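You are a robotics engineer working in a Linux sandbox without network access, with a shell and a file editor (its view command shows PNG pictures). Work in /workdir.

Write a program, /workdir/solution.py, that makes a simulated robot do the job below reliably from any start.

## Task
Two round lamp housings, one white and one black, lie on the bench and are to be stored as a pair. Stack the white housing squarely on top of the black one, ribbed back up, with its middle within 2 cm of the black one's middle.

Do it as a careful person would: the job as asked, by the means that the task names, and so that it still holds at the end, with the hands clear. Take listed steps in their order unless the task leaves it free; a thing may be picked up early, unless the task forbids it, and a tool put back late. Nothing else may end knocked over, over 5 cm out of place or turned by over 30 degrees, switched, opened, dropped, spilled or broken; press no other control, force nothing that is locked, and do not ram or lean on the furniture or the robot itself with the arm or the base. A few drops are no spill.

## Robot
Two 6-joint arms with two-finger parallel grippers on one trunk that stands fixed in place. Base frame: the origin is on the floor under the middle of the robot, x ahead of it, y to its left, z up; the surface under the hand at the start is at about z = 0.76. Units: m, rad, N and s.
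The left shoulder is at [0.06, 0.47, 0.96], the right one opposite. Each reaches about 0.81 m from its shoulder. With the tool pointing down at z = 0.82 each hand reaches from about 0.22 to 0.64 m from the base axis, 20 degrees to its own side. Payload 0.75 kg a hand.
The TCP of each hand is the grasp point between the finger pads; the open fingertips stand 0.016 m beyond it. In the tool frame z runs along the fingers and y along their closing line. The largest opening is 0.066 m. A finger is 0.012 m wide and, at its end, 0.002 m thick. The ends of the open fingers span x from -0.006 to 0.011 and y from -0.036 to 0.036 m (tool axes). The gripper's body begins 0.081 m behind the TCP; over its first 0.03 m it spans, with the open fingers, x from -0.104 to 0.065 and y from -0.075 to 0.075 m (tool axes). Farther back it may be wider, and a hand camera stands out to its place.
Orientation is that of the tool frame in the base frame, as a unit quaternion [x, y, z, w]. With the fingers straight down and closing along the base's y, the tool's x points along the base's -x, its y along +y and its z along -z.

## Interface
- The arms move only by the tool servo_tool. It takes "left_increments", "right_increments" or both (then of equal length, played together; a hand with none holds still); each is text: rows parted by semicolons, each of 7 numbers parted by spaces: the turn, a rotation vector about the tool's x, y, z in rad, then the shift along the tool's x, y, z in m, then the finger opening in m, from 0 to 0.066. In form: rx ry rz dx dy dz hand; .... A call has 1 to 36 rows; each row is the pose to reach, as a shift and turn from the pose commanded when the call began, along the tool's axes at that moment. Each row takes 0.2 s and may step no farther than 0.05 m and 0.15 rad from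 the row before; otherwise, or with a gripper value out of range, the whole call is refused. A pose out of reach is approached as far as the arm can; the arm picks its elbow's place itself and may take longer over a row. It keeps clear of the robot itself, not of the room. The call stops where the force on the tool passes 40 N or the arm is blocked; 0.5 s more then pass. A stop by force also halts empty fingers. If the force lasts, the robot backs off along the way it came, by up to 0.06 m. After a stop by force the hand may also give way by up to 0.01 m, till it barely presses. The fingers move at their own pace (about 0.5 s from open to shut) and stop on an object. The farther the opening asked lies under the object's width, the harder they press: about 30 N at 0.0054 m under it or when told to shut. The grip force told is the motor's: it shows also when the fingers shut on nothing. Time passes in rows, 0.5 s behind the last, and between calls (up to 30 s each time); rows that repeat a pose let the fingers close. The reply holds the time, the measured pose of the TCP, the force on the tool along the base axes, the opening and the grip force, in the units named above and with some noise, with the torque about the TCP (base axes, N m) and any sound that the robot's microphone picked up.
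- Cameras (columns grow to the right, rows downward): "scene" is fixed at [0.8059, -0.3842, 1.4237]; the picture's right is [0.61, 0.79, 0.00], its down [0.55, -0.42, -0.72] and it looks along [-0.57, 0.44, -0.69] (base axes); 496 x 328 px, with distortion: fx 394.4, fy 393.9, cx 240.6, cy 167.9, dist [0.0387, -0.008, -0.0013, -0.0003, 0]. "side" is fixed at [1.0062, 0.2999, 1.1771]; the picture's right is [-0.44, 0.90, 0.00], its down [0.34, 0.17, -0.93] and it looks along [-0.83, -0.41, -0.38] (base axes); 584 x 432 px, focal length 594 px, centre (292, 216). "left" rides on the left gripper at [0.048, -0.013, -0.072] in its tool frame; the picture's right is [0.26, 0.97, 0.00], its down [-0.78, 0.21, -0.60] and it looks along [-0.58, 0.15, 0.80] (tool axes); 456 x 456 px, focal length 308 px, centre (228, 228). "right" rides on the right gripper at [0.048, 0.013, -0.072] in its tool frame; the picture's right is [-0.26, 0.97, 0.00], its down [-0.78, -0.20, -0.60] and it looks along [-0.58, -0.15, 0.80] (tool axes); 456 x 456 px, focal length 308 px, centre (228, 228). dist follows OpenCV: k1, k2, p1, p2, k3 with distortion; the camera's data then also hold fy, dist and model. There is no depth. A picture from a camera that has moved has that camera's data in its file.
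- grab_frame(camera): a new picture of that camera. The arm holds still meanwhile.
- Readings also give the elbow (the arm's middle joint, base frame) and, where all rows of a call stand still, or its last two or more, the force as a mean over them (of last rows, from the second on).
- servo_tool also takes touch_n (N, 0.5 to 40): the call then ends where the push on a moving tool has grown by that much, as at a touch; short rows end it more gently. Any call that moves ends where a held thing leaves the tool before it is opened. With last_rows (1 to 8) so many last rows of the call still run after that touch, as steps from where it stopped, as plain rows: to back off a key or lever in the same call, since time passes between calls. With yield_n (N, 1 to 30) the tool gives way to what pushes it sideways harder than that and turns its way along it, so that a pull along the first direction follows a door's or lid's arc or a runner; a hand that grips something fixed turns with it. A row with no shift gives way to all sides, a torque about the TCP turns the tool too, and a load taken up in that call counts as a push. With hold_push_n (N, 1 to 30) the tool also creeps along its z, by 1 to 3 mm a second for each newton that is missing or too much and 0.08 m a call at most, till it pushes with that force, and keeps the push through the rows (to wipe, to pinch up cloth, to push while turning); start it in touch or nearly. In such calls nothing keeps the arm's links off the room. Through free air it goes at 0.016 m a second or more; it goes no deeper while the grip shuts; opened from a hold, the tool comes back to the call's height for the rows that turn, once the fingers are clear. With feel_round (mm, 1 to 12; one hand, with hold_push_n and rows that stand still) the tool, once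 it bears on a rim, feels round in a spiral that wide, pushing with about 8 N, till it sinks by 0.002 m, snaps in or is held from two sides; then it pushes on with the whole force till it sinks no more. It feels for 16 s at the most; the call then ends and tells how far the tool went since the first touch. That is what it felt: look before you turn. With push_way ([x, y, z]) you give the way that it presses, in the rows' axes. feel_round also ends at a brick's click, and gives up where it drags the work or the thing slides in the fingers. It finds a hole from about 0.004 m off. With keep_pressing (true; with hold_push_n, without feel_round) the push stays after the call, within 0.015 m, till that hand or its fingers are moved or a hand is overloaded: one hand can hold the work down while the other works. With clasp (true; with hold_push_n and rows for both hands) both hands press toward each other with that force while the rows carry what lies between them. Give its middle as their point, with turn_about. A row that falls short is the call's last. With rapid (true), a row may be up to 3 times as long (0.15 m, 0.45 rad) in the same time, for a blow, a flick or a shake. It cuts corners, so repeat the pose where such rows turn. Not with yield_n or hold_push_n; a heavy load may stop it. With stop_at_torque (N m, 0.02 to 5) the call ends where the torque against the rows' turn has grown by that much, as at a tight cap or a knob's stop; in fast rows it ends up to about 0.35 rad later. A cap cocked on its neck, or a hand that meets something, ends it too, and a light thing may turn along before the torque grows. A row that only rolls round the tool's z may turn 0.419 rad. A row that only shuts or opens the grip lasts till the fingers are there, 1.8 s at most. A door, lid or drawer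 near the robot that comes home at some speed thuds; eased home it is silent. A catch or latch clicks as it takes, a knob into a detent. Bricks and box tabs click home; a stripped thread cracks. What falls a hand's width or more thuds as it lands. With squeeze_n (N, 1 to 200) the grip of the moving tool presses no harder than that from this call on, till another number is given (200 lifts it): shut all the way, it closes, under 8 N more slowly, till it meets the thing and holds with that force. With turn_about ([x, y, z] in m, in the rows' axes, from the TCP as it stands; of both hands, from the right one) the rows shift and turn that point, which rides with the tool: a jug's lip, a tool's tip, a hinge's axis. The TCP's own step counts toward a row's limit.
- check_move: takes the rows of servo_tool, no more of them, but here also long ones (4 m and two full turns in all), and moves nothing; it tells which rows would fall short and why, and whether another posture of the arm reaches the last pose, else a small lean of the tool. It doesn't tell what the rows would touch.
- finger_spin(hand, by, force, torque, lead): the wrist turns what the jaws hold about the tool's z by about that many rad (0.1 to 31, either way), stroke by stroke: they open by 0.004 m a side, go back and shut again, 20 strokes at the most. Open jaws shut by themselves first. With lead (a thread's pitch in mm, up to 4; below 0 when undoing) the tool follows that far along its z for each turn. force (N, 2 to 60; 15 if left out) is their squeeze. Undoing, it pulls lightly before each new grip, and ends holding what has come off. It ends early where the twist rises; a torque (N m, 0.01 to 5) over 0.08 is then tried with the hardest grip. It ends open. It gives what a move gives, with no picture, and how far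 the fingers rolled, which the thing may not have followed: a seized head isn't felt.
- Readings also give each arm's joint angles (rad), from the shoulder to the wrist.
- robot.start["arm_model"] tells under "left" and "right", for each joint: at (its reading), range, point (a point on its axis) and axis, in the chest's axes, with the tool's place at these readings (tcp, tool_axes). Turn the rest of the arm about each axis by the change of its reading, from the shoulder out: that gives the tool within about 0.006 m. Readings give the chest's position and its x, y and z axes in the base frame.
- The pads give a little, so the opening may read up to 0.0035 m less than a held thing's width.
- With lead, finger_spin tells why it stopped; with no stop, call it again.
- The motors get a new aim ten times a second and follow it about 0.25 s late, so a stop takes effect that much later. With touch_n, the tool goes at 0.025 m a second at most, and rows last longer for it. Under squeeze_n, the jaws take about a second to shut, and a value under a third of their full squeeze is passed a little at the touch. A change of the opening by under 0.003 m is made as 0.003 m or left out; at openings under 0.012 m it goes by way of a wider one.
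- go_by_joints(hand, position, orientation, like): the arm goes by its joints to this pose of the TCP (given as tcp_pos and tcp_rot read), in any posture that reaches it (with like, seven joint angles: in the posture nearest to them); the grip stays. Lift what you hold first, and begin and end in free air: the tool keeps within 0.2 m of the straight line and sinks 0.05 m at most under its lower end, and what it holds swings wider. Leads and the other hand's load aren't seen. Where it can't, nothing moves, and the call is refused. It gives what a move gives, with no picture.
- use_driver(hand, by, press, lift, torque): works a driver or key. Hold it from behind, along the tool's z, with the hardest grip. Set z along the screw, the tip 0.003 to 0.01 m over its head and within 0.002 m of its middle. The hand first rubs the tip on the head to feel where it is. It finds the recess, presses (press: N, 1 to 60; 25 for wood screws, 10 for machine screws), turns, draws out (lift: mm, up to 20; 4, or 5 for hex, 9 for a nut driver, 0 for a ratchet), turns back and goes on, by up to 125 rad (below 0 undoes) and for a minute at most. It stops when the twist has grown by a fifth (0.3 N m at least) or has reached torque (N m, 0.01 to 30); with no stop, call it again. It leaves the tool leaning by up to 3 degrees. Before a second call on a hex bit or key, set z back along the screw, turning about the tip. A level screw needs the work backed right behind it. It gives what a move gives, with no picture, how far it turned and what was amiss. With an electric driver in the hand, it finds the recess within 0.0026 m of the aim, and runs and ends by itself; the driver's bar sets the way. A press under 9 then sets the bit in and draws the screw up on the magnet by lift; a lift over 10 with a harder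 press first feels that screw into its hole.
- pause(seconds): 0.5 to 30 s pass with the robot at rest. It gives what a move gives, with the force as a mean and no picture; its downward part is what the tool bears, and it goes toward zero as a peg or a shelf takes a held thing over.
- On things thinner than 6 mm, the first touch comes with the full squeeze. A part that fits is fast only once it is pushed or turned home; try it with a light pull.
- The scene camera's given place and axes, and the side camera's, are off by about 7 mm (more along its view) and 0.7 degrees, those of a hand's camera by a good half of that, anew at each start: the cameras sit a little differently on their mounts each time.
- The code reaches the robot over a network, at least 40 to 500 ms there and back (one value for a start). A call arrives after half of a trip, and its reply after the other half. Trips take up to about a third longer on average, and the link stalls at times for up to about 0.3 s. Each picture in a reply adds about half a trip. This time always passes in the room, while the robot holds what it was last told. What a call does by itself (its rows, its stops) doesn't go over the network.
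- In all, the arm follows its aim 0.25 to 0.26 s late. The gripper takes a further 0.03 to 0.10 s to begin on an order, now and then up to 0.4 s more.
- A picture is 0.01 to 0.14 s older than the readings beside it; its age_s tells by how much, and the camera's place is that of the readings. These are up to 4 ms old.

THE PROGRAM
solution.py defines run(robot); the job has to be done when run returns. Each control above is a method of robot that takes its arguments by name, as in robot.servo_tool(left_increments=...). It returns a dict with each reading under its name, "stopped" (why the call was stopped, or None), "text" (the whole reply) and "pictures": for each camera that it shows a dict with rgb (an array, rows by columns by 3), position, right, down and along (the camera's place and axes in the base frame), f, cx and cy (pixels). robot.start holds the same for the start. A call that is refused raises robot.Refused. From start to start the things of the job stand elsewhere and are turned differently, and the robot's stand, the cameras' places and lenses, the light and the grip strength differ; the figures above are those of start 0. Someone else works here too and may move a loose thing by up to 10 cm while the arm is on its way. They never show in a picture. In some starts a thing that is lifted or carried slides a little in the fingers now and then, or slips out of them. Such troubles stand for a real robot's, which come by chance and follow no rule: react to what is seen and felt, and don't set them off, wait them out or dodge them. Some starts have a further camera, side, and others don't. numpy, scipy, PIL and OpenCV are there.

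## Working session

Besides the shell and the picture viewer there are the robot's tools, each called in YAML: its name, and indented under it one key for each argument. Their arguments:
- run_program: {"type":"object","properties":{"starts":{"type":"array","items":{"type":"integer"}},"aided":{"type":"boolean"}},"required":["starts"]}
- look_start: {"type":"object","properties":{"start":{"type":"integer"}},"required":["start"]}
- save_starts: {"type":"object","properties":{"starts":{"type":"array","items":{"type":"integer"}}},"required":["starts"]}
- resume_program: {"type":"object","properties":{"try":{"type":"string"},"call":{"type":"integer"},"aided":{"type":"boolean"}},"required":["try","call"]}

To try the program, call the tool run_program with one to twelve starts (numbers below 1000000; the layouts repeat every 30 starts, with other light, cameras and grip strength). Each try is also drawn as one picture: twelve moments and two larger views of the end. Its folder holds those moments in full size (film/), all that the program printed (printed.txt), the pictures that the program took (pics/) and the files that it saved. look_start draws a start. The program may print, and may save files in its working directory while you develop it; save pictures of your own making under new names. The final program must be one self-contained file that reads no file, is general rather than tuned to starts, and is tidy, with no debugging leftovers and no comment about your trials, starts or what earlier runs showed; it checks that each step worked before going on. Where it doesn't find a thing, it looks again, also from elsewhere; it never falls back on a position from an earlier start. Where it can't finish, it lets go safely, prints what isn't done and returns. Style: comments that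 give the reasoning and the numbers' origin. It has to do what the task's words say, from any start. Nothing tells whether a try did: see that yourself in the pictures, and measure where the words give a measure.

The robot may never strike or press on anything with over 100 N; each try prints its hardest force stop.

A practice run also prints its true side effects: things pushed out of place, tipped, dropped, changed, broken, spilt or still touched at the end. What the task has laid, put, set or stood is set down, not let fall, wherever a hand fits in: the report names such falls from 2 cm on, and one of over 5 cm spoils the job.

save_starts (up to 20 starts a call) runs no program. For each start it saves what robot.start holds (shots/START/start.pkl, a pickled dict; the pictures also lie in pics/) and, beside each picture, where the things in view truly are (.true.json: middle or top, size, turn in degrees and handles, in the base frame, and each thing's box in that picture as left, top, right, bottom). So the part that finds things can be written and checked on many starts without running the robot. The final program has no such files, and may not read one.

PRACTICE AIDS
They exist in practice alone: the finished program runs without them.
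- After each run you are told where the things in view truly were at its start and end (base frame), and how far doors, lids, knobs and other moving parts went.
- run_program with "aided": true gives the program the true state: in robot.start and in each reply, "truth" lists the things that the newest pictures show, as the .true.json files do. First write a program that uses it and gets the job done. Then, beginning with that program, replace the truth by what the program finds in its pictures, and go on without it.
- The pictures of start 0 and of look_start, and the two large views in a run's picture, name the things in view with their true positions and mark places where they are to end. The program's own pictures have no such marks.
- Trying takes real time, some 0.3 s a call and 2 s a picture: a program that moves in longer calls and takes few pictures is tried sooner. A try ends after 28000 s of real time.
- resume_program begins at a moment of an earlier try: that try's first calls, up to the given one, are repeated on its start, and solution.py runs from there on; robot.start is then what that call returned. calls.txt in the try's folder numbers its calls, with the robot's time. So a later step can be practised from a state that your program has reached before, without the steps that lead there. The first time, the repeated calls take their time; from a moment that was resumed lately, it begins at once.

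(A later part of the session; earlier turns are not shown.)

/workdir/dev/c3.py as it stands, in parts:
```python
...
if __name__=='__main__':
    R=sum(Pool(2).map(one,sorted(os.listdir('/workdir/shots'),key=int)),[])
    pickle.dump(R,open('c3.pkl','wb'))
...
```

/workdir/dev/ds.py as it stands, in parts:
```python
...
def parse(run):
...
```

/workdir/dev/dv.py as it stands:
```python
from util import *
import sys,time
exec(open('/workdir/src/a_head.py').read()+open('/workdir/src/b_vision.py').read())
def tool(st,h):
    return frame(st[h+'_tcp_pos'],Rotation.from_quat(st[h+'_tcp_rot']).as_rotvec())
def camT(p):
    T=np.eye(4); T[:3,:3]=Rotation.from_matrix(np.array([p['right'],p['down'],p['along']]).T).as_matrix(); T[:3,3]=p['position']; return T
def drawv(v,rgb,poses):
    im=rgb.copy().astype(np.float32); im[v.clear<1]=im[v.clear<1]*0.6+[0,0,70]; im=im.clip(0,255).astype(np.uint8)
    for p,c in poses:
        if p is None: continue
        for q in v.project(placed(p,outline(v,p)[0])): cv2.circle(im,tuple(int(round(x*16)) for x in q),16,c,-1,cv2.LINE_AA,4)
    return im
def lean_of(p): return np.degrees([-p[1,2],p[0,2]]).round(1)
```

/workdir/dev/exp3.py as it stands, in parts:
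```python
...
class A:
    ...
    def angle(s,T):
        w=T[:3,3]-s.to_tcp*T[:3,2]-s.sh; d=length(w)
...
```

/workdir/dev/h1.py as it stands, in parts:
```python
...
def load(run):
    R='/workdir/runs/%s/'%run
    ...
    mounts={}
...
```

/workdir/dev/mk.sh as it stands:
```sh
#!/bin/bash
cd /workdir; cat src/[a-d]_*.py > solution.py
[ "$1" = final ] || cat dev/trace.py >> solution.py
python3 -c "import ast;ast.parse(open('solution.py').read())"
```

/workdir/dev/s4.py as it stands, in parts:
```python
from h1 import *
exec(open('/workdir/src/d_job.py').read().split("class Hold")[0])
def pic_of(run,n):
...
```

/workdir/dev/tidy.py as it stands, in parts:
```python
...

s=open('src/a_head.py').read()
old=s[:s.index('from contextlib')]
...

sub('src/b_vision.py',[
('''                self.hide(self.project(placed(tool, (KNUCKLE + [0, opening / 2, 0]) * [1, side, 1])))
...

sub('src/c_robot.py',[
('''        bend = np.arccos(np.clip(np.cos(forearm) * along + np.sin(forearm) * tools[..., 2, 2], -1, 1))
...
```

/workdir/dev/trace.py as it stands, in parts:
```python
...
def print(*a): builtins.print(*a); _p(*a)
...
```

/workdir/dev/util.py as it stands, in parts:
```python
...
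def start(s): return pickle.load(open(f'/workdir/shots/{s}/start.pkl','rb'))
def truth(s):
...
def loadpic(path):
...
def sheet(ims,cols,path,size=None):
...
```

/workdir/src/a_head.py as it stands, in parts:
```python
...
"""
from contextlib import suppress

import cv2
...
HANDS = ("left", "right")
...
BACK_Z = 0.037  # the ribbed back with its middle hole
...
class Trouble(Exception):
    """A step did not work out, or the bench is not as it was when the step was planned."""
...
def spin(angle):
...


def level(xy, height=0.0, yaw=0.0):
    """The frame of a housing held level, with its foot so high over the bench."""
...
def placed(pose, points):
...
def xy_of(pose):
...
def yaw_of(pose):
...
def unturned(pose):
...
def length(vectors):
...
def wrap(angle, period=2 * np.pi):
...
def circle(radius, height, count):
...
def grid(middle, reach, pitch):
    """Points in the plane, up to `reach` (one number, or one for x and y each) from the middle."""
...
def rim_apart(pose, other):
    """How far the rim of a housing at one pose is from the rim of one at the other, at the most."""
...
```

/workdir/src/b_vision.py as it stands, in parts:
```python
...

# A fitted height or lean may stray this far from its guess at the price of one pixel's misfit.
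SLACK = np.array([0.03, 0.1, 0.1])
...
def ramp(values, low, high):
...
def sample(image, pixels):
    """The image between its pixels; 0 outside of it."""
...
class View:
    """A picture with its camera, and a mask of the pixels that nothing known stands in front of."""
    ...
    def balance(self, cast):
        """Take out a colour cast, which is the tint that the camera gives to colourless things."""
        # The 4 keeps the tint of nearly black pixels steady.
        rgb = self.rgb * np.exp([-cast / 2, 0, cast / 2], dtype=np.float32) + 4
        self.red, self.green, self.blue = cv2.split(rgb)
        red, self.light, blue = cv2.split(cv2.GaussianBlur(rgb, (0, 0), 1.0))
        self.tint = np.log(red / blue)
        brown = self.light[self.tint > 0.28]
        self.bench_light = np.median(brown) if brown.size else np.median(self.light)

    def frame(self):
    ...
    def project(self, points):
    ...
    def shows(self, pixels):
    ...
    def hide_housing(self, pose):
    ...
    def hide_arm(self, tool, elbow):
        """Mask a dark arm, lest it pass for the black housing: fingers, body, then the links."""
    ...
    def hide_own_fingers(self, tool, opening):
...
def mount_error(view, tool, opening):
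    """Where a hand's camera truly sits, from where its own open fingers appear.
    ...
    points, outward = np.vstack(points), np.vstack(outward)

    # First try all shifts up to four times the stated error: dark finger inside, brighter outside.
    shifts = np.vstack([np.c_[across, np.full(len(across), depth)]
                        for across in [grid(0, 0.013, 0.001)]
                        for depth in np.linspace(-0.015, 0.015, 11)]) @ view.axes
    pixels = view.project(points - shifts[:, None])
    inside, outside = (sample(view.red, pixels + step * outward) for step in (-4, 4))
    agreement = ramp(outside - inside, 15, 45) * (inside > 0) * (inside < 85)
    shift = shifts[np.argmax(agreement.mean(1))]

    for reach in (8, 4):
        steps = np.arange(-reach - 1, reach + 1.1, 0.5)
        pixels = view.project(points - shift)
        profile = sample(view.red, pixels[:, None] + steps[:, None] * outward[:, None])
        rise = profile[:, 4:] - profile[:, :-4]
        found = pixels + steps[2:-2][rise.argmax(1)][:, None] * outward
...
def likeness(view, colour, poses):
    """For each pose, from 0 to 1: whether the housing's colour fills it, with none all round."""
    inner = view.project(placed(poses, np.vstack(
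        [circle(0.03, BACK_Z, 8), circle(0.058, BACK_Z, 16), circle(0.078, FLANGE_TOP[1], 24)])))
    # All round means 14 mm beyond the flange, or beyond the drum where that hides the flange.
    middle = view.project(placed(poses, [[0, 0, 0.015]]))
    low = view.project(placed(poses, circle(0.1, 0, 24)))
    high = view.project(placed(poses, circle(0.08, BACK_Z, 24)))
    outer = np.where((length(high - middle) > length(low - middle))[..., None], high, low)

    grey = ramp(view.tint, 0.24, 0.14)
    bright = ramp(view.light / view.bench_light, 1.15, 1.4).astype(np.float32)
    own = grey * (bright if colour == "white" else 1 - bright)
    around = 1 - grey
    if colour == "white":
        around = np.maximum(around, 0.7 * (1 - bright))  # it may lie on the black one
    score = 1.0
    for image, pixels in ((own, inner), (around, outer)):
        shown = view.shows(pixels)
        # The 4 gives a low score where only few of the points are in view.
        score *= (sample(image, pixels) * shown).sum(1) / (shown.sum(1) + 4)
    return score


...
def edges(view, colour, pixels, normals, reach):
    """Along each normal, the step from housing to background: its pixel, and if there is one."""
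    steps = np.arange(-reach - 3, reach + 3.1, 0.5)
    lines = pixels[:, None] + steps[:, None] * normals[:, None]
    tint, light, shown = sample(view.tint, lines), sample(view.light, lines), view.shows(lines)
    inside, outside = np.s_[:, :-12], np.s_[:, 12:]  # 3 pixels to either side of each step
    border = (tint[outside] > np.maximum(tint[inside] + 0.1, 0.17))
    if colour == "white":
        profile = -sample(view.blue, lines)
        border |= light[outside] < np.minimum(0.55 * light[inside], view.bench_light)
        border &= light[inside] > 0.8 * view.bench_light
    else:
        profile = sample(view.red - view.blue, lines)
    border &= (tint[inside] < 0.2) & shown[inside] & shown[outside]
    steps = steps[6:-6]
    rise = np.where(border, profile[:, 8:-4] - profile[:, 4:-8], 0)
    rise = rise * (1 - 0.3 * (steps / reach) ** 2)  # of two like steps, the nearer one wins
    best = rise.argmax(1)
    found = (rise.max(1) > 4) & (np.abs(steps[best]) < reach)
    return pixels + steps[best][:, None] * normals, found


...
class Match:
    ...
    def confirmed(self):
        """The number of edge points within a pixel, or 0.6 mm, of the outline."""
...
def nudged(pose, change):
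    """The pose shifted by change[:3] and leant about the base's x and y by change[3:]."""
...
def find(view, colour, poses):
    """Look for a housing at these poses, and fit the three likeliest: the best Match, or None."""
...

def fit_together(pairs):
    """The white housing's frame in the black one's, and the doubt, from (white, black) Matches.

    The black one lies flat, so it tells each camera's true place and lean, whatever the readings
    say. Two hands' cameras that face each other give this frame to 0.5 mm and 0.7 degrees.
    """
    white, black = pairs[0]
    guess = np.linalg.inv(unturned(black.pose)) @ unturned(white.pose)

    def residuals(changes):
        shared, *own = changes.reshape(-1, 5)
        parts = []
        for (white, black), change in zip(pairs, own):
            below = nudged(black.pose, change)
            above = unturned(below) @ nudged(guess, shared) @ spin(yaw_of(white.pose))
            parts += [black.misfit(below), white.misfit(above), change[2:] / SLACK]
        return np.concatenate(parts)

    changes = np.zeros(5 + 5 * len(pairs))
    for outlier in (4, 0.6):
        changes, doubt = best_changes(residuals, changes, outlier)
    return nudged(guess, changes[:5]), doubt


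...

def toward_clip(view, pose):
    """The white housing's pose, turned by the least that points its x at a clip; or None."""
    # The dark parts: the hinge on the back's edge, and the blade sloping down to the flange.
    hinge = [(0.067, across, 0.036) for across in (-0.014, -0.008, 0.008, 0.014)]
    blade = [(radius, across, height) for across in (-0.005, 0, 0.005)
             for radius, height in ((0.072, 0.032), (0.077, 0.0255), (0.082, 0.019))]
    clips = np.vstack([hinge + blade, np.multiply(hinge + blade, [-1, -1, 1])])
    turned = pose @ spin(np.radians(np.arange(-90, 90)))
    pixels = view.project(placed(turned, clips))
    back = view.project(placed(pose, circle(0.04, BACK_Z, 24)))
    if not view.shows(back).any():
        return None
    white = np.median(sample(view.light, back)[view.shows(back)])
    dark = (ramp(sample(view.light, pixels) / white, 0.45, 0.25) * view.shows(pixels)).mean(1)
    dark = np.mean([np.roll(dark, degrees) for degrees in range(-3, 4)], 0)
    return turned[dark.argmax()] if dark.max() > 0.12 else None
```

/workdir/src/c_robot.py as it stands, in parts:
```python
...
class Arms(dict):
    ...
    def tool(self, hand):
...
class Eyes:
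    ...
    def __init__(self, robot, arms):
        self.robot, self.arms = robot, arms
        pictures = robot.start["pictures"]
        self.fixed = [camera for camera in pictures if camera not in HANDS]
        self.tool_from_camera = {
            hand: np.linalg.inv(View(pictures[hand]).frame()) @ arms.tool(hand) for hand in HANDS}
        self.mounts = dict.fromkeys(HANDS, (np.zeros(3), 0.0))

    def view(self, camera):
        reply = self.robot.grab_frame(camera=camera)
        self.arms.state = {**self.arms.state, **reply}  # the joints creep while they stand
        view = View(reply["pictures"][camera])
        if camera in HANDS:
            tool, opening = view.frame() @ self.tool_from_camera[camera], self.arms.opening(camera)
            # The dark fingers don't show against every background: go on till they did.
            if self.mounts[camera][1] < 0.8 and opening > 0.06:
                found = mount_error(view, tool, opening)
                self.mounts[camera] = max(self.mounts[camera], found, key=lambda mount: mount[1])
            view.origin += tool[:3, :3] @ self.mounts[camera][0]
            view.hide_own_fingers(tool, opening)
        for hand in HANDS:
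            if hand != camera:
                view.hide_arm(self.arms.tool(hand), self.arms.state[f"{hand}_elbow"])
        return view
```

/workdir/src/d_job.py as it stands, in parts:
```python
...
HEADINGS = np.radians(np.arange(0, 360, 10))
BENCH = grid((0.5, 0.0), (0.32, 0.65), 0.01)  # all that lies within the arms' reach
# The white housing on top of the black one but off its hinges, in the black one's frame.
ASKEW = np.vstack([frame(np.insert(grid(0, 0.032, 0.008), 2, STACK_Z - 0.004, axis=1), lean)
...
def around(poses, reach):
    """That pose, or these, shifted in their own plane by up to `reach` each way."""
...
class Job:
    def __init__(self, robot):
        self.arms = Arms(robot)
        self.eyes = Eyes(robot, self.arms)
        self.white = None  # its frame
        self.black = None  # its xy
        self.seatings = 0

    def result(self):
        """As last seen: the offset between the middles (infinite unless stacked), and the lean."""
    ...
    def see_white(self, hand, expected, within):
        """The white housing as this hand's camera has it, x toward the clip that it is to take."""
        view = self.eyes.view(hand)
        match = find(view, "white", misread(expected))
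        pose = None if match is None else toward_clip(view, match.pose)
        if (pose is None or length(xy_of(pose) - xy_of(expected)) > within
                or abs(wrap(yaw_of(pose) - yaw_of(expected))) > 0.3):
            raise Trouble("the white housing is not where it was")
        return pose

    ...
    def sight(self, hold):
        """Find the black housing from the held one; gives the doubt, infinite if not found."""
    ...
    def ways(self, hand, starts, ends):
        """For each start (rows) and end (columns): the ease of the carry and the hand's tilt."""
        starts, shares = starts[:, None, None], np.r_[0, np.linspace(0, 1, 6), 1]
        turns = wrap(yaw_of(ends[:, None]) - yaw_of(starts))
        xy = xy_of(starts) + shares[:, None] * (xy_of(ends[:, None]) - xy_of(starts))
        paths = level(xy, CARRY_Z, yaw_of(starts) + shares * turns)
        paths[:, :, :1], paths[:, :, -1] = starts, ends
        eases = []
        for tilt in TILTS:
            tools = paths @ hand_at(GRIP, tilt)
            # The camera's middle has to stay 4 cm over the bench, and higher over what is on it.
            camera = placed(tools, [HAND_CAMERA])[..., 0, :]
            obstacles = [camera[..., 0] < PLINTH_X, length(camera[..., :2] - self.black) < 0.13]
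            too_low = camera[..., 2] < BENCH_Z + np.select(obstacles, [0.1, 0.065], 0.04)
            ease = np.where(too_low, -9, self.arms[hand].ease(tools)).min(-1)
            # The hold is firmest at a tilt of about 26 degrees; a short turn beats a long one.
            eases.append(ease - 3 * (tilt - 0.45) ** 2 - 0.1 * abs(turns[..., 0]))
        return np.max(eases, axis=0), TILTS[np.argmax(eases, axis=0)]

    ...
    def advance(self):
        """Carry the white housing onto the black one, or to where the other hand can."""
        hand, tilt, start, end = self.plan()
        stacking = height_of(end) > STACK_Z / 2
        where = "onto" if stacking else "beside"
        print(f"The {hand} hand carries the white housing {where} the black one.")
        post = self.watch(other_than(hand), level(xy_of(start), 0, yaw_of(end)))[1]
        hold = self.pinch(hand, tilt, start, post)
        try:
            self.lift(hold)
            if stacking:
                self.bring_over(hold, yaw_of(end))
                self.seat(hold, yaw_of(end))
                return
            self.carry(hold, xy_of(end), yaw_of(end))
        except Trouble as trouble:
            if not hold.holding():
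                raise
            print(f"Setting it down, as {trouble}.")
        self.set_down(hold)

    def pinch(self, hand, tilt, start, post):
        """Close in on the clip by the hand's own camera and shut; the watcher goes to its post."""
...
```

```bash
cd /workdir && python3 - <<'EOF'
def sub(path, pairs):
    s=open(path).read()
    for a,b in pairs:
        assert s.count(a)==1,(path,s.count(a),a)
        s=s.replace(a,b)
    open(path,'w').write(s)
sub('src/b_vision.py',[
('''def fit_together(pairs):
''','''def on_back(view, image, pose):
    """The image's usual value on the back of a housing; None where that is out of sight."""
    pixels = view.project(placed(pose, circle(0.04, BACK_Z, 24)))
    shown = view.shows(pixels)
    return np.median(sample(image, pixels)[shown]) if shown.any() else None


def colour_cast(view):
    """The camera's colour cast, with a housing on the bench for a grey card; None if it shows none.

    A housing is found under a cast of 0.1, so guesses 0.2 apart leave no gap.
    """
    for guess in (0, 0.2, -0.2, 0.4, -0.4):
        view.balance(guess)
        for colour in ("black", "white"):  # the white one may be overexposed
            match = find(view, colour, level(BENCH))
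            # Under a wrong guess other things pass for a housing, but with a third of the outline off.
            if match is not None and match.confirmed() > 0.8 * match.shown:
                tint = on_back(view, view.tint, match.pose)
                if tint is not None and abs(tint) < 0.2:
                    return guess + tint
    return None


def fit_together(pairs):
'''),
('''    back = view.project(placed(pose, circle(0.04, BACK_Z, 24)))
    if not view.shows(back).any():
        return None
    white = np.median(sample(view.light, back)[view.shows(back)])
''','''    white = on_back(view, view.light, pose)
    if white is None:
        return None
'''),
])
sub('src/d_job.py',[('''BENCH = grid((0.5, 0.0), (0.32, 0.65), 0.01)  # all that lies within the arms' reach
''','')])
sub('src/b_vision.py',[('''# A fitted height or lean may stray''','''BENCH = grid((0.5, 0.0), (0.32, 0.65), 0.01)  # all that lies within the arms' reach
# A fitted height or lean may stray''')])
sub('src/c_robot.py',[
('''        self.mounts = dict.fromkeys(HANDS, (np.zeros(3), 0.0))
''','''        self.mounts = dict.fromkeys(HANDS, (np.zeros(3), 0.0))
        self.casts = dict.fromkeys(pictures)
'''),
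('''                view.hide_arm(self.arms.tool(hand), self.arms.state[f"{hand}_elbow"])
''','''                view.hide_arm(self.arms.tool(hand), self.arms.state[f"{hand}_elbow"])
        if self.casts[camera] is None:
            self.casts[camera] = colour_cast(view)
        view.balance(self.casts[camera] or 0.0)
'''),
])
EOF
cd dev; cat > c4.py <<'EOF'
# re-find recorded housings in hand pictures under simulated odd cameras
from s4 import *
from multiprocessing import Pool
cv2.setNumThreads(1)
def odd(rgb,kind):
    x=rgb.astype(np.float32); rng=np.random.default_rng(0)
    if kind=='warm': x=x*[1.28,1,0.86]*0.95
    if kind=='cool': x=x*[0.82,1,1.2]
    if kind=='over': x=x*1.95
    if kind=='under': x=x*0.45+rng.normal(0,1.5,x.shape)
    if kind=='blur': x=cv2.GaussianBlur(x,(0,0),1.8)
    if kind=='grain': x=x+rng.normal(0,9,x.shape)
    if kind=='pale': x=x.mean(2,keepdims=True)+0.7*(x-x.mean(2,keepdims=True))
    return x.clip(0,255).round().astype(np.uint8)
KINDS=sys.argv[1].split(',')
def one(run):
    R,tr,st,log,mounts,tfc=load(run)
    pics=sorted(p for p in glob.glob(R+'pics/*.png') if '/000_' not in p); calls=[int(l.split()[0]) for l in open(R+'calls.txt') if 'grab_frame' in l]; P=dict(zip(calls,pics))
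    plays=[int(l.split()[0]) for l in open(R+'calls.txt') if 'servo_tool' in l]
    F={}
    for cam,n,col,pos,ln,yaw,c in re.findall(r'fit (left|right)#(\d+) (\w+) \[(.*?)\] lean \[(.*?)\] yaw (-?\d+) (\d+)',tr):
        k=(int(n),cam); F.setdefault(k,{})
        if int(c)>F[k].get(col,(0,))[0]: F[k][col]=(int(c),frame(np.array(pos.split(),float),[*np.radians(np.array(ln.split(),float)),0])@spin(np.radians(float(yaw))))
    out=[]
    for kind in KINDS:
        casts={}; mnt=dict.fromkeys(HANDS,(np.zeros(3),0.0))
        for j,((n,cam),fs) in enumerate(sorted(F.items())):
            if j>5 and j%4: continue
            pic=loadpic(P[n]); pic['rgb']=odd(pic['rgb'],kind); v=View(pic); i=np.searchsorted(plays,n)-1; s=log[i][1] if i>=0 else st
            t=v.frame()@tfc[cam]; w=s[cam+'_width']
            if mnt[cam][1]<0.8 and w>0.06: mnt[cam]=max(mnt[cam],mount_error(v,t,w),key=lambda m:m[1])
            v.origin+=t[:3,:3]@mounts[cam]; v.hide_own_fingers(t,w)
            for h in HANDS:
                if h!=cam: v.hide_arm(tool(s,h),s[h+'_elbow'])
            if casts.get(cam) is None: casts[cam]=colour_cast(v)
            v.balance(casts[cam] or 0.0)
            for col in ('white','black'):
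                if col in fs:
                    p=fs[col][1]; m=find(v,col,around(nudged(p,[0.003,0.002,0.002,0.02,0.02]),0.024))
                    clip=np.nan
                    if m and col=='white' and w>0.06:
                        q=toward_clip(v,m.pose); clip=999 if q is None else np.degrees(yaw_of(q))
                    out.append((run,n,kind,col,w>0.06,None if m is None else m.pose,clip))
                    if col=='white': v.hide_housing(p if m is None else m.pose)
        for cam in HANDS: out.append((run,cam,kind,'cal',casts.get(cam),mnt[cam][1],length(mnt[cam][0]-mounts[cam])))
    return out
if __name__=='__main__':
    runs=sorted(os.path.basename(d) for d in glob.glob('/workdir/runs/02[67]_start*'))
    R=sum(Pool(2).map(one,runs),[])
    if 'none' in KINDS: pickle.dump({r[:2]+r[3:4]:r for r in R if r[2]=='none'},open('c4ref.pkl','wb'))
    ref=pickle.load(open('c4ref.pkl','rb'))
    np.set_printoptions(precision=2)
    for kind in KINDS:
        C=[r for r in R if r[2]==kind and r[3]=='cal']
        print(kind,'uncal',sum(r[4] is None for r in C),'cast',np.percentile([r[4] for r in C if r[4] is not None],[0,50,100]),'mount q',np.percentile([r[5] for r in C],[0,10,50]),'mount err',np.percentile([r[6]*1000 for r in C],[50,90,100]))
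        for col,op in (('white',True),('white',False),('black',True),('black',False)):
            X=[(r,ref[r[:2]+r[3:4]]) for r in R if r[2]==kind and r[3]==col and r[4]==op]
            if not X: continue
            e=[rim_apart(unturned(a[5]),unturned(b[5]))*1000 for a,b in X if a[5] is not None and b[5] is not None]
            cl=[abs(wrap(a[6]-b[6],180))>5 or a[6]==999 for a,b in X if np.isfinite(a[6]) and np.isfinite(b[6]) and b[6]!=999]
            print('   %s %s n=%d lost %d  rim err'%(col,'open' if op else 'shut',len(X),sum(a[5] is None for a,b in X)),np.percentile(e,[50,90,100]) if e else None,'clip bad %d'%sum(cl))
EOF
export OMP_NUM_THREADS=1 OPENBLAS_NUM_THREADS=1; time timeout 570 python3 c4.py none,warm,cool,over,under,blur,grain,pale 2>&1 | tail -50
```

```text
none uncal 0 cast [-0.1   0.    0.07] mount q [0.72 0.83 0.91] mount err [0.06 0.07 0.45]
   white open n=66 lost 0  rim err [0. 0. 0.] clip bad 0
   white shut n=66 lost 0  rim err [0. 0. 0.] clip bad 0
   black open n=48 lost 0  rim err [0. 0. 0.] clip bad 0
   black shut n=11 lost 0  rim err [0. 0. 0.] clip bad 0
warm uncal 0 cast [0.24 0.38 0.47] mount q [0.73 0.84 0.91] mount err [0.06 0.1  0.11]
   white open n=66 lost 0  rim err [0.17 0.43 2.72] clip bad 0
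   white shut n=66 lost 0  rim err [0.26 1.08 3.88] clip bad 0
   black open n=48 lost 0  rim err [0.26 0.8  5.45] clip bad 0
   black shut n=11 lost 0  rim err [0.73 1.51 3.72] clip bad 0
cool uncal 0 cast [-0.44 -0.35 -0.29] mount q [0.72 0.83 0.91] mount err [0.05 0.09 0.13]
   white open n=66 lost 0  rim err [0.26 0.74 2.23] clip bad 0
   white shut n=66 lost 0  rim err [0.22 0.54 5.2 ] clip bad 0
   black open n=48 lost 0  rim err [0.23 0.64 2.89] clip bad 0
   black shut n=11 lost 0  rim err [0.83 1.46 3.38] clip bad 0
over uncal 0 cast [-0.06  0.    0.07] mount q [0.45 0.57 0.91] mount err [ 0.11  7.51 13.54]
   white open n=66 lost 10  rim err [ 2.16  3.9  33.52] clip bad 4
   white shut n=66 lost 7  rim err [0.73 2.45 9.45] clip bad 0
   black open n=48 lost 1  rim err [0.62 2.22 6.14] clip bad 0
   black shut n=11 lost 0  rim err [1.02 1.91 2.41] clip bad 0
under uncal 0 cast [-0.1   0.01  0.07] mount q [0.64 0.82 0.87] mount err [0.07 0.14 1.51]
   white open n=66 lost 0  rim err [0.18 0.56 2.08] clip bad 1
   white shut n=66 lost 0  rim err [0.22 0.57 4.59] clip bad 0
   black open n=48 lost 2  rim err [0.89 2.98 5.82] clip bad 0
   black shut n=11 lost 5  rim err [2.08 3.04 3.93] clip bad 0
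blur uncal 0 cast [-0.1   0.    0.07] mount q [0.76 0.83 0.9 ] mount err [0.07 0.16 0.44]
   white open n=66 lost 0  rim err [0.88 2.36 3.13] clip bad 1
   white shut n=66 lost 0  rim err [0.75 1.64 3.5 ] clip bad 0
   black open n=48 lost 0  rim err [0.81 1.93 5.93] clip bad 0
   black shut n=11 lost 0  rim err [0.95 2.34 2.77] clip bad 0
grain uncal 1 cast [-0.09  0.    0.07] mount q [0.73 0.85 0.91] mount err [0.08 0.11 0.48]
   white open n=66 lost 0  rim err [0.23 0.72 2.8 ] clip bad 0
   white shut n=66 lost 0  rim err [0.3  0.71 4.94] clip bad 0
   black open n=48 lost 0  rim err [ 1.51  4.33 11.11] clip bad 0
   black shut n=11 lost 1  rim err [ 2.37 10.69 32.71] clip bad 0
pale uncal 0 cast [-0.07  0.    0.05] mount q [0.73 0.84 0.91] mount err [0.06 0.11 0.37]
   white open n=66 lost 0  rim err [ 0.27  0.75 15.12] clip bad 0
   white shut n=66 lost 0  rim err [ 0.3   2.02 14.26] clip bad 0
   black open n=48 lost 0  rim err [0.28 1.08 6.84] clip bad 0
   black shut n=11 lost 0  rim err [0.62 1.21 1.96] clip bad 0
real	2m42.131s
user	4m57.004s
sys	0m7.699s
```

```bash
cd /workdir && python3 - <<'EOF'
def sub(path, pairs):
    s=open(path).read()
    for a,b in pairs:
        assert s.count(a)==1,(path,s.count(a),a)
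        s=s.replace(a,b)
    open(path,'w').write(s)
sub('src/b_vision.py',[
('''        self.red, self.green, self.blue = cv2.split(rgb)
        red, self.light, blue = cv2.split(cv2.GaussianBlur(rgb, (0, 0), 1.0))
        self.tint = np.log(red / blue)
        brown = self.light[self.tint > 0.28]
        self.bench_light = np.median(brown) if brown.size else np.median(self.light)
''','''        red, light, blue = cv2.split(cv2.GaussianBlur(rgb, (0, 0), 1.0))
        self.tint = np.log(red / blue)
        brown = light[self.tint > 0.28]
        # Brightness is in percent of the bench's. An overexposed bench counts as 170 at the most,
        # so that the white housing, cut off at 255, is still half as bright again.
        percent = min(np.median(brown if brown.size else light), 170) / 100
        self.red, self.green, self.blue = cv2.split(rgb / percent)
        self.light = light / percent
'''),
('''ramp(view.light / view.bench_light, 1.15, 1.4)''','''ramp(view.light, 115, 140)'''),
('''np.minimum(0.55 * light[inside], view.bench_light)''','''np.minimum(0.55 * light[inside], 100)'''),
('''light[inside] > 0.8 * view.bench_light''','''light[inside] > 80'''),
('''(inside < 85)''','''(inside < 90)'''),
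])
EOF
grep -n bench_light src/*.py; cd dev;  export OMP_NUM_THREADS=1 OPENBLAS_NUM_THREADS=1; cp c4ref.pkl c4ref0.pkl; sed -i "s/if 'none' in KINDS: pickle.dump/if 0: pickle.dump/" c4.py; time timeout 570 python3 c4.py none,over,under,warm 2>&1 | tail -50
```

```text
none uncal 0 cast [-0.1   0.    0.07] mount q [0.72 0.83 0.91] mount err [0.06 0.1  0.4 ]
   white open n=66 lost 0  rim err [0.   0.   0.87] clip bad 0
   white shut n=66 lost 0  rim err [0.   0.   0.66] clip bad 0
   black open n=48 lost 0  rim err [0.   0.23 3.63] clip bad 0
   black shut n=11 lost 0  rim err [0.14 1.28 1.4 ] clip bad 0
over uncal 0 cast [-0.06  0.    0.07] mount q [0.73 0.84 0.92] mount err [0.1  0.17 0.25]
   white open n=66 lost 0  rim err [ 2.38  3.97 33.52] clip bad 6
   white shut n=66 lost 1  rim err [0.71 2.35 9.1 ] clip bad 0
   black open n=48 lost 1  rim err [0.61 1.39 6.14] clip bad 0
   black shut n=11 lost 0  rim err [0.84 2.1  2.66] clip bad 0
under uncal 0 cast [-0.1   0.01  0.07] mount q [0.73 0.84 0.91] mount err [0.06 0.11 0.51]
   white open n=66 lost 0  rim err [0.19 0.6  2.08] clip bad 1
   white shut n=66 lost 0  rim err [0.23 0.52 3.84] clip bad 0
   black open n=48 lost 0  rim err [1.01 4.72 7.93] clip bad 0
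   black shut n=11 lost 0  rim err [1.43 2.43 2.67] clip bad 0
warm uncal 0 cast [0.24 0.38 0.47] mount q [0.73 0.84 0.91] mount err [0.06 0.08 0.11]
   white open n=66 lost 0  rim err [0.17 0.43 2.72] clip bad 0
   white shut n=66 lost 0  rim err [0.26 1.01 3.88] clip bad 0
   black open n=48 lost 0  rim err [0.28 0.84 5.87] clip bad 0
   black shut n=11 lost 0  rim err [0.7  1.66 3.53] clip bad 0
real	1m11.514s
user	2m14.859s
sys	0m3.390s
```

```bash
cd /workdir/dev;  export OMP_NUM_THREADS=1 OPENBLAS_NUM_THREADS=1; cat > c5.py <<'EOF'
from c4 import *
import c4
if __name__=='__main__':
    runs=sorted(os.path.basename(d) for d in glob.glob('/workdir/runs/02[67]_start*'))
    R=sum(Pool(2).map(one,runs),[]); ref=pickle.load(open('c4ref.pkl','rb')); ims=[]
    for a in R:
        if a[3]!='white' or a[5] is None: continue
        b=ref[a[:2]+a[3:4]]; e=rim_apart(unturned(a[5]),unturned(b[5]))*1000
        bad=np.isfinite(a[6]) and b[6]!=999 and (abs(wrap(a[6]-b[6],180))>5 or a[6]==999)
        if e>6 or bad:
            print(a[:5],'%.1f'%e,a[6],b[6])
            v,pic=pic_of(a[0],a[1]); im=drawv(v,odd(pic['rgb'],a[2]),[(a[5],(255,0,0)),(b[5],(0,255,0))]); cv2.putText(im,'%s %d'%a[:2],(4,16),0,0.5,(255,0,255)); ims.append(im)
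    sheet(ims[:12],4,'tmp.png',(400,400))
EOF
python3 c5.py over
```

```text
('026_start26', 36, 'over', 'white', True) 8.7 999 87.97076513823116
('027_start12', 7, 'over', 'white', True) 3.4 999 142.9877625645028
('027_start16', 61, 'over', 'white', True) 33.5 999 84.99833306828279
('027_start17', 140, 'over', 'white', False) 9.1 nan nan
('027_start23', 37, 'over', 'white', True) 6.4 999 79.84402894955284
('027_start24', 1, 'over', 'white', True) 5.7 999 -38.99185272312741
('027_start29', 1, 'over', 'white', True) 3.2 999 -38.04303586704022
```

View /workdir/dev/tmp.png

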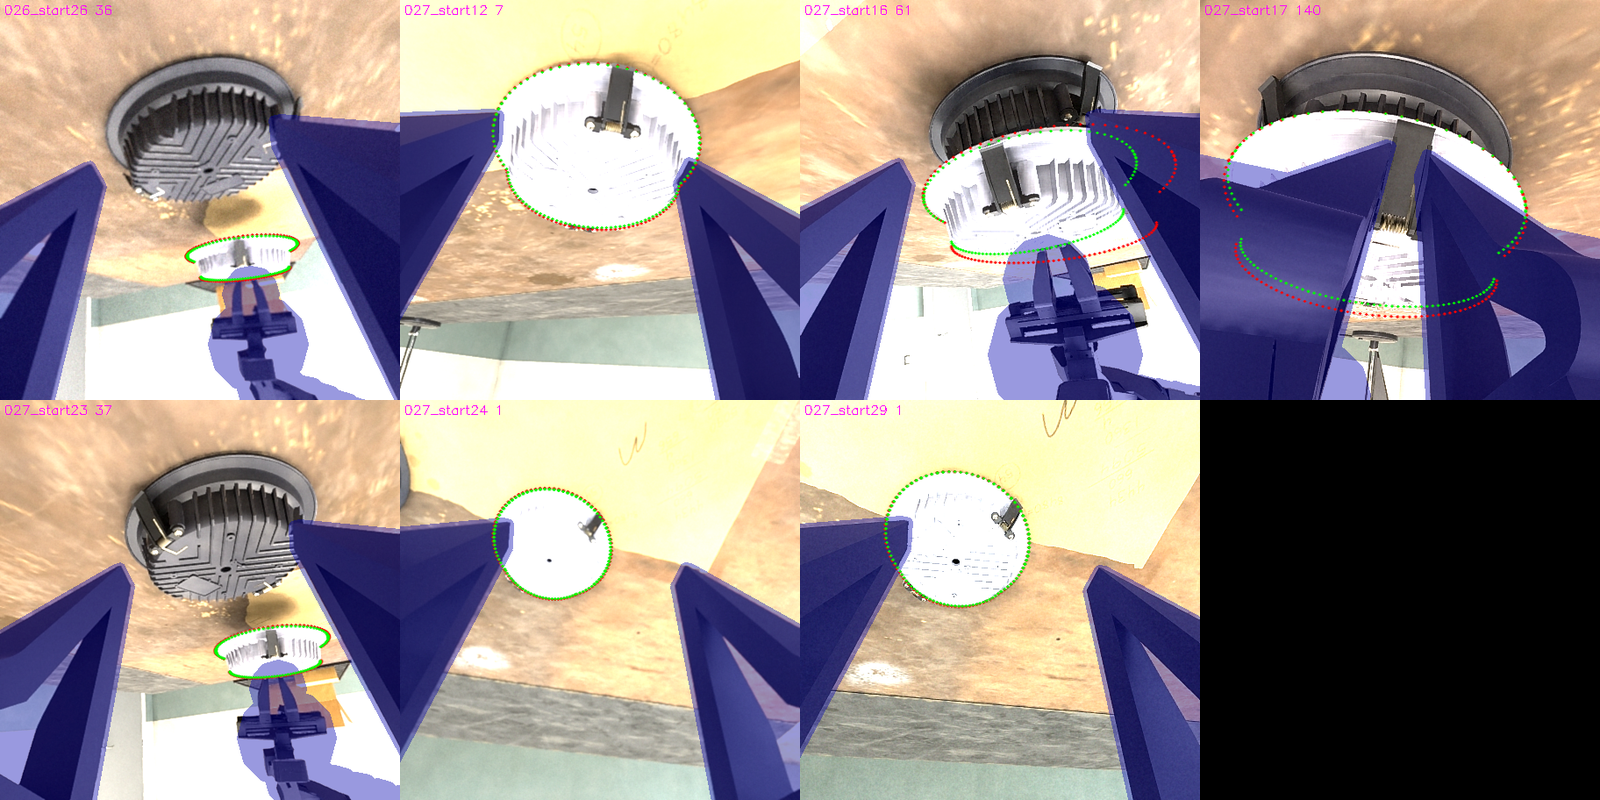

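```bash
cd /workdir && python3 - <<'EOF'
def sub(path, pairs):
    s=open(path).read()
    for a,b in pairs:
        assert s.count(a)==1,(path,s.count(a),a)
        s=s.replace(a,b)
    open(path,'w').write(s)
sub('src/b_vision.py',[
('''    dark = (ramp(sample(view.light, pixels) / white, 0.45, 0.25) * view.shows(pixels)).mean(1)
''','''    # A clip is a quarter as bright as the back, or nearly half where that is overexposed.
    dark = (ramp(sample(view.light, pixels) / white, 0.6, 0.25) * view.shows(pixels)).mean(1)
'''),
('''if dark.max() > 0.12 else None''','''if dark.max() - np.median(dark) > 0.12 else None'''),
])
EOF
cd dev;  export OMP_NUM_THREADS=1 OPENBLAS_NUM_THREADS=1; time timeout 570 python3 c4.py none,over,under,blur 2>&1 | grep -v black | grep -v shut
cat > c6.py <<'EOF'
# clip heading, old and new rule, on all saved starts
from dv import *
import os
from multiprocessing import Pool
cv2.setNumThreads(1)
src=open('/workdir/src/b_vision.py').read(); f=src[src.index('def toward_clip'):]
exec(f.replace('toward_clip','old_clip').replace('0.6, 0.25','0.45, 0.25').replace(' - np.median(dark)',''))
def one(d):
    st=start(d); w,b=truth(d); out=[]
    for cam,pic in st['pictures'].items():
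        v=View(pic)
        if cam in HANDS:
            sh,q=mount_error(v,tool(st,cam),0.066); v.origin+=tool(st,cam)[:3,:3]@sh
            v.hide_own_fingers(tool(st,cam),0.066)
        else: q=np.nan
        for h in HANDS:
            if h!=cam: v.hide_arm(tool(st,h),st[h+'_elbow'])
        c=colour_cast(v); v.balance(c or 0.0)
        m=find(v,'white',level(BENCH)); e=[np.nan]*2; ew=eb=np.nan
        if m:
            e=[999 if p is None else abs(wrap(np.degrees(yaw_of(p))-w['yaw'],180)) for p in (old_clip(v,m.pose),toward_clip(v,m.pose))]
            ew=length(xy_of(m.pose)-w['centre'][:2]); v.hide_housing(m.pose)
        m=find(v,'black',level(BENCH))
        if m: eb=length(xy_of(m.pose)-b['centre'][:2])
        out.append((int(d),cam,np.nan if c is None else c,q,ew,eb,*e))
    return out
if __name__=='__main__':
    R=sum(Pool(2).map(one,sorted(os.listdir('/workdir/shots'),key=int)),[])
    np.set_printoptions(precision=3)
    for cam in ('left','right','scene','side'):
        X=[r for r in R if r[1]==cam]; A=np.array([r[2:] for r in X],float)
        print(cam,'calibrated',np.isfinite(A[:,0]).sum(),'cast',np.nanmin(A[:,0]).round(2),np.nanmax(A[:,0]).round(2),'mountq',np.percentile(A[:,1],[0,10,50]),'white',np.isfinite(A[:,2]).sum(),'black',np.isfinite(A[:,3]).sum(),'false',[(r[0],round(r[4],2),round(r[5],2)) for r in X if r[4]>0.06 or r[5]>0.06])
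        for i,n in ((4,'old'),(5,'new')):
            e=A[:,i]; e=e[np.isfinite(e)]
            if len(e): print('    ',n,'none',(e==999).sum(),'>8deg',[(r[0],round(r[i+2])) for r in X if 8<r[i+2]<999],'median',np.median(e[e<999]).round(1))
EOF
timeout 400 python3 c6.py 2>&1 | sed 's/np.float32//g; s/np.float64//g; s/np.int64//g'
```

```text
none uncal 0 cast [-0.1   0.    0.07] mount q [0.72 0.83 0.91] mount err [0.06 0.1  0.4 ]
   white open n=66 lost 0  rim err [0.   0.   0.87] clip bad 0
over uncal 0 cast [-0.06  0.    0.07] mount q [0.73 0.84 0.92] mount err [0.1  0.17 0.25]
   white open n=66 lost 0  rim err [ 2.38  3.97 33.52] clip bad 3
under uncal 0 cast [-0.1   0.01  0.07] mount q [0.73 0.84 0.91] mount err [0.06 0.11 0.51]
   white open n=66 lost 0  rim err [0.19 0.6  2.08] clip bad 0
blur uncal 0 cast [-0.1   0.    0.07] mount q [0.76 0.83 0.88] mount err [0.08 0.18 0.44]
   white open n=66 lost 0  rim err [0.88 2.36 3.13] clip bad 0
left calibrated 119 cast -0.14 0.36 mountq [0.41  0.703 0.91 ] white 119 black 2 false []
     old none 0 >8deg [] median 2.9
     new none 0 >8deg [(1088, 8)] median 2.9
right calibrated 130 cast -0.22 0.1 mountq [0.654 0.821 0.923] white 0 black 130 false []
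scene calibrated 130 cast -0.18 0.1 mountq [nan nan nan] white 129 black 130 false []
     old none 0 >8deg [] median 1.0
     new none 0 >8deg [] median 1.0
side calibrated 130 cast -0.17 0.09 mountq [nan nan nan] white 130 black 130 false []
     old none 0 >8deg [] median 2.0
     new none 0 >8deg [(11, 8)] median 1.0
real	1m14.049s
user	2m19.587s
sys	0m2.738s
```

```bash
cd /workdir && python3 - <<'EOF'
def sub(path, pairs):
    s=open(path).read()
    for a,b in pairs:
        assert s.count(a)==1,(path,s.count(a),a)
        s=s.replace(a,b)
    open(path,'w').write(s)
sub('src/a_head.py',[('from contextlib import suppress\n','from collections import Counter\nfrom contextlib import suppress\n')])
sub('src/d_job.py',[
('''        self.seatings = 0
''','''        self.seatings = 0
        self.approaches = Counter()  # by hand and tilt, since the last good pinch
'''),
('''        if (pose is None or length(xy_of(pose) - xy_of(expected)) > within
''','''        if pose is None:
            raise Trouble(f"the {hand} hand's camera does not show the white housing and its clip")
        if (length(xy_of(pose) - xy_of(expected)) > within
'''),
('''            eases.append(ease - 3 * (tilt - 0.45) ** 2 - 0.1 * abs(turns[..., 0]))
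''','''            ease -= 3 * (tilt - 0.45) ** 2 + 0.1 * abs(turns[..., 0])
            # An approach that has failed twice gives way to one from another angle.
            eases.append(ease - 0.3 * (self.approaches[hand, tilt] // 2))
'''),
('''        hold = self.pinch(hand, tilt, start, post)
''','''        self.approaches[hand, tilt] += 1
        hold = self.pinch(hand, tilt, start, post)
        self.approaches.clear()
'''),
])
sub('src/b_vision.py',[
('''            # Under a wrong guess other things pass for a housing, but with a third of the outline off.
''','''            # Under a wrong guess other things pass for a housing, with 70 % of its outline at most.
'''),
])
EOF
sed -n 1,12p src/b_vision.py; dev/mk.sh final; awk 'length>100' solution.py; cp solution.py dev/final_v3.py
```

```text
# ------------------------------------------------------------------------------------ vision
# Both housings are colourless, the bench and the card on it are brown. So things are told apart by
# their tint, log(red / blue), which no lamp's brightness changes: within 0.1 of zero on a housing,
# 0.28 and more on the bench. The white one is 1.4 times as bright as the bench and more, the black
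# one at most about as bright.

BENCH = grid((0.5, 0.0), (0.32, 0.65), 0.01)  # all that lies within the arms' reach
# A fitted height or lean may stray this far from its guess at the price of one pixel's misfit.
SLACK = np.array([0.03, 0.1, 0.1])
# A fit errs by up to twice its doubt. One that is SHARP tells height and lean better than the arms'
# readings; chance edges on the robot or in the room, taken for a housing, are more than VAGUE.
SHARP, VAGUE = 0.003, 0.025
```

run_program:
  starts: [341,1029]

```text
start 341: the program ran to its end; ended at 280 s after 167 calls; force stops 0; side effects: none; picture: runs/037_start341/film.png
truly, at the start (base frame, m): downlight housing middle [0.518, 0.172, 0.781], turned 140.0 degrees; downlight housing middle [0.458, -0.191, 0.78], turned -145.0 degrees; spring clip middle [0.393, -0.237, 0.783], turned to -0.0 degrees (shut 0.0, open 145.0); spring clip middle [0.523, -0.146, 0.783], turned to -0.0 degrees (shut 0.0, open 145.0); spring clip middle [0.458, 0.223, 0.785], turned to -0.0 degrees (shut 0.0, open 145.0); spring clip middle [0.579, 0.121, 0.783], turned to -0.0 degrees (shut 0.0, open 145.0)
truly, at the end (base frame, m): downlight housing middle [0.458, -0.192, 0.819], turned 108.0 degrees; downlight housing middle [0.458, -0.191, 0.78], turned -145.0 degrees; spring clip middle [0.483, -0.267, 0.822], turned to -0.0 degrees (shut 0.0, open 145.0); spring clip middle [0.433, -0.117, 0.823], turned to -0.0 degrees (shut 0.0, open 145.0); spring clip middle [0.393, -0.237, 0.783], turned to -0.0 degrees (shut 0.0, open 145.0); spring clip middle [0.523, -0.146, 0.783], turned to -0.0 degrees (shut 0.0, open 145.0); polybag middle [0.425, -0.696, 0.76]
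truly, parts that move: spring clip turns from 0 (shut) to 145 (open) degrees: -0 at the start, -0 to -0 on the way, -0 at the end; spring clip turns from 0 (shut) to 145 (open) degrees: -0 at the start, -0 to -0 on the way, -0 at the end; spring clip turns from 0 (shut) to 145 (open) degrees: -0 at the start, -0 to -0 on the way, -0 at the end; spring clip turns from 0 (shut) to 145 (open) degrees: -0 at the start, -0 to -0 on the way, -0 at the end; spring clip turns from 0 (shut) to 145 (open) degrees: 0 at the start, 0 to 0 on the way, -0 at the end; spring clip turns from 0 (shut) to 145 (open) degrees: -0 at the start, -0 to -0 on the way, -0 at the end; spring clip turns from 0 (shut) to 145 (open) degrees: -0 at the start, -0 to -0 on the way, -0 at the end; spring clip turns from 0 (shut) to 145 (open) degrees: 0.8 at the start, 0.8 to 0.8 on the way, 0.8 at the end
The left hand carries the white housing beside the black one.
The right hand carries the white housing onto the black one.
Seating it again, as it lies on the black one 8 mm off its middle and 6 degrees off level.
The right hand carries the white housing onto the black one.
Done: the white housing lies on the black one, 1 mm off its middle and 1 degrees off level.

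start 1029: the program ran to its end; ended at 116 s after 81 calls; force stops 0; side effects: none; picture: runs/037_start1029/film.png
truly, at the start (base frame, m): downlight housing middle [0.468, 0.172, 0.781], turned 140.0 degrees; downlight housing middle [0.347, -0.154, 0.78], turned -71.0 degrees; spring clip middle [0.372, -0.229, 0.783], turned to -0.0 degrees (shut 0.0, open 145.0); spring clip middle [0.322, -0.079, 0.783], turned to -0.0 degrees (shut 0.0, open 145.0); spring clip middle [0.408, 0.223, 0.785], turned to -0.0 degrees (shut 0.0, open 145.0); spring clip middle [0.529, 0.121, 0.783], turned to -0.0 degrees (shut 0.0, open 145.0)
truly, at the end (base frame, m): downlight housing middle [0.347, -0.154, 0.819], turned 126.0 degrees; downlight housing middle [0.347, -0.154, 0.78], turned -71.0 degrees; spring clip middle [0.3, -0.09, 0.822], turned to -0.0 degrees (shut 0.0, open 145.0); spring clip middle [0.394, -0.218, 0.822], turned to -0.0 degrees (shut 0.0, open 145.0); spring clip middle [0.322, -0.079, 0.783], turned to -0.0 degrees (shut 0.0, open 145.0); spring clip middle [0.372, -0.229, 0.783], turned to -0.0 degrees (shut 0.0, open 145.0); polybag middle [0.375, -0.696, 0.76]
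truly, parts that move: spring clip turns from 0 (shut) to 145 (open) degrees: -0 at the start, -0 to -0 on the way, -0 at the end; spring clip turns from 0 (shut) to 145 (open) degrees: -0 at the start, -0 to -0 on the way, -0 at the end; spring clip turns from 0 (shut) to 145 (open) degrees: -0 at the start, -0 to -0 on the way, -0 at the end; spring clip turns from 0 (shut) to 145 (open) degrees: -0 at the start, -0 to -0 on the way, -0 at the end; spring clip turns from 0 (shut) to 145 (open) degrees: -0 at the start, -0 to -0 on the way, -0 at the end; spring clip turns from 0 (shut) to 145 (open) degrees: -0 at the start, -0 to -0 on the way, -0 at the end; spring clip turns from 0 (shut) to 145 (open) degrees: 0.6 at the start, 0.6 to 0.6 on the way, 0.6 at the end; spring clip turns from 0 (shut) to 145 (open) degrees: -0 at the start, -0 to -0 on the way, -0 at the end
The left hand carries the white housing onto the black one.
Done: the white housing lies on the black one, 0 mm off its middle and 0 degrees off level.
```

```bash
cd /workdir && cat > dev/oddcam.py <<'EOF'


# ======== test only: odd cameras, chosen by layout
_ODD={95:('over','left'),-59:('over','right'),138:('over','right'),-67:('over','left'),-82:('under','left'),-118:('under','right'),98:('grain','right'),-47:('blur','both'),39:('noside',''),-71:('warm','right')}
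def _odd(rgb,kind):
    x=rgb.astype(np.float32); rng=np.random.default_rng()
    if kind=='warm': x=x*[1.28,1,0.86]*0.95
    if kind=='over': x=x*1.95
    if kind=='under': x=x*0.45+rng.normal(0,1.5,x.shape)
    if kind=='blur': x=cv2.GaussianBlur(x,(0,0),1.8)
    if kind=='grain': x=x+rng.normal(0,9,x.shape)
    return x.clip(0,255).round().astype(np.uint8)
class _R:
    def __init__(s,r):
        s.r=r; s.start=dict(r.start); s.start['pictures']=dict(r.start['pictures'])
        b=min((t for t in r.start['truth'] if 'yaw' in t and 'housing' in t['name']),key=lambda t:t['centre'][1])
        s.kind,s.cam=_ODD[min(_ODD,key=lambda y:abs(y-b['yaw']))]; print('TEST',s.kind,s.cam)
        if s.kind=='noside': s.start['pictures'].pop('side')
    def __getattr__(s,n): return getattr(s.r,n)
    def grab_frame(s,camera):
        rep=s.r.grab_frame(camera=camera)
        if camera==s.cam or (s.cam=='both' and camera in HANDS): rep['pictures'][camera]['rgb']=_odd(rep['pictures'][camera]['rgb'],s.kind)
        return rep
_run=run
def run(robot): _run(_R(robot))
EOF
dev/mk.sh; cat dev/oddcam.py >> solution.py; python3 -c "import ast;ast.parse(open('solution.py').read())"
```

```text
(no output)
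```

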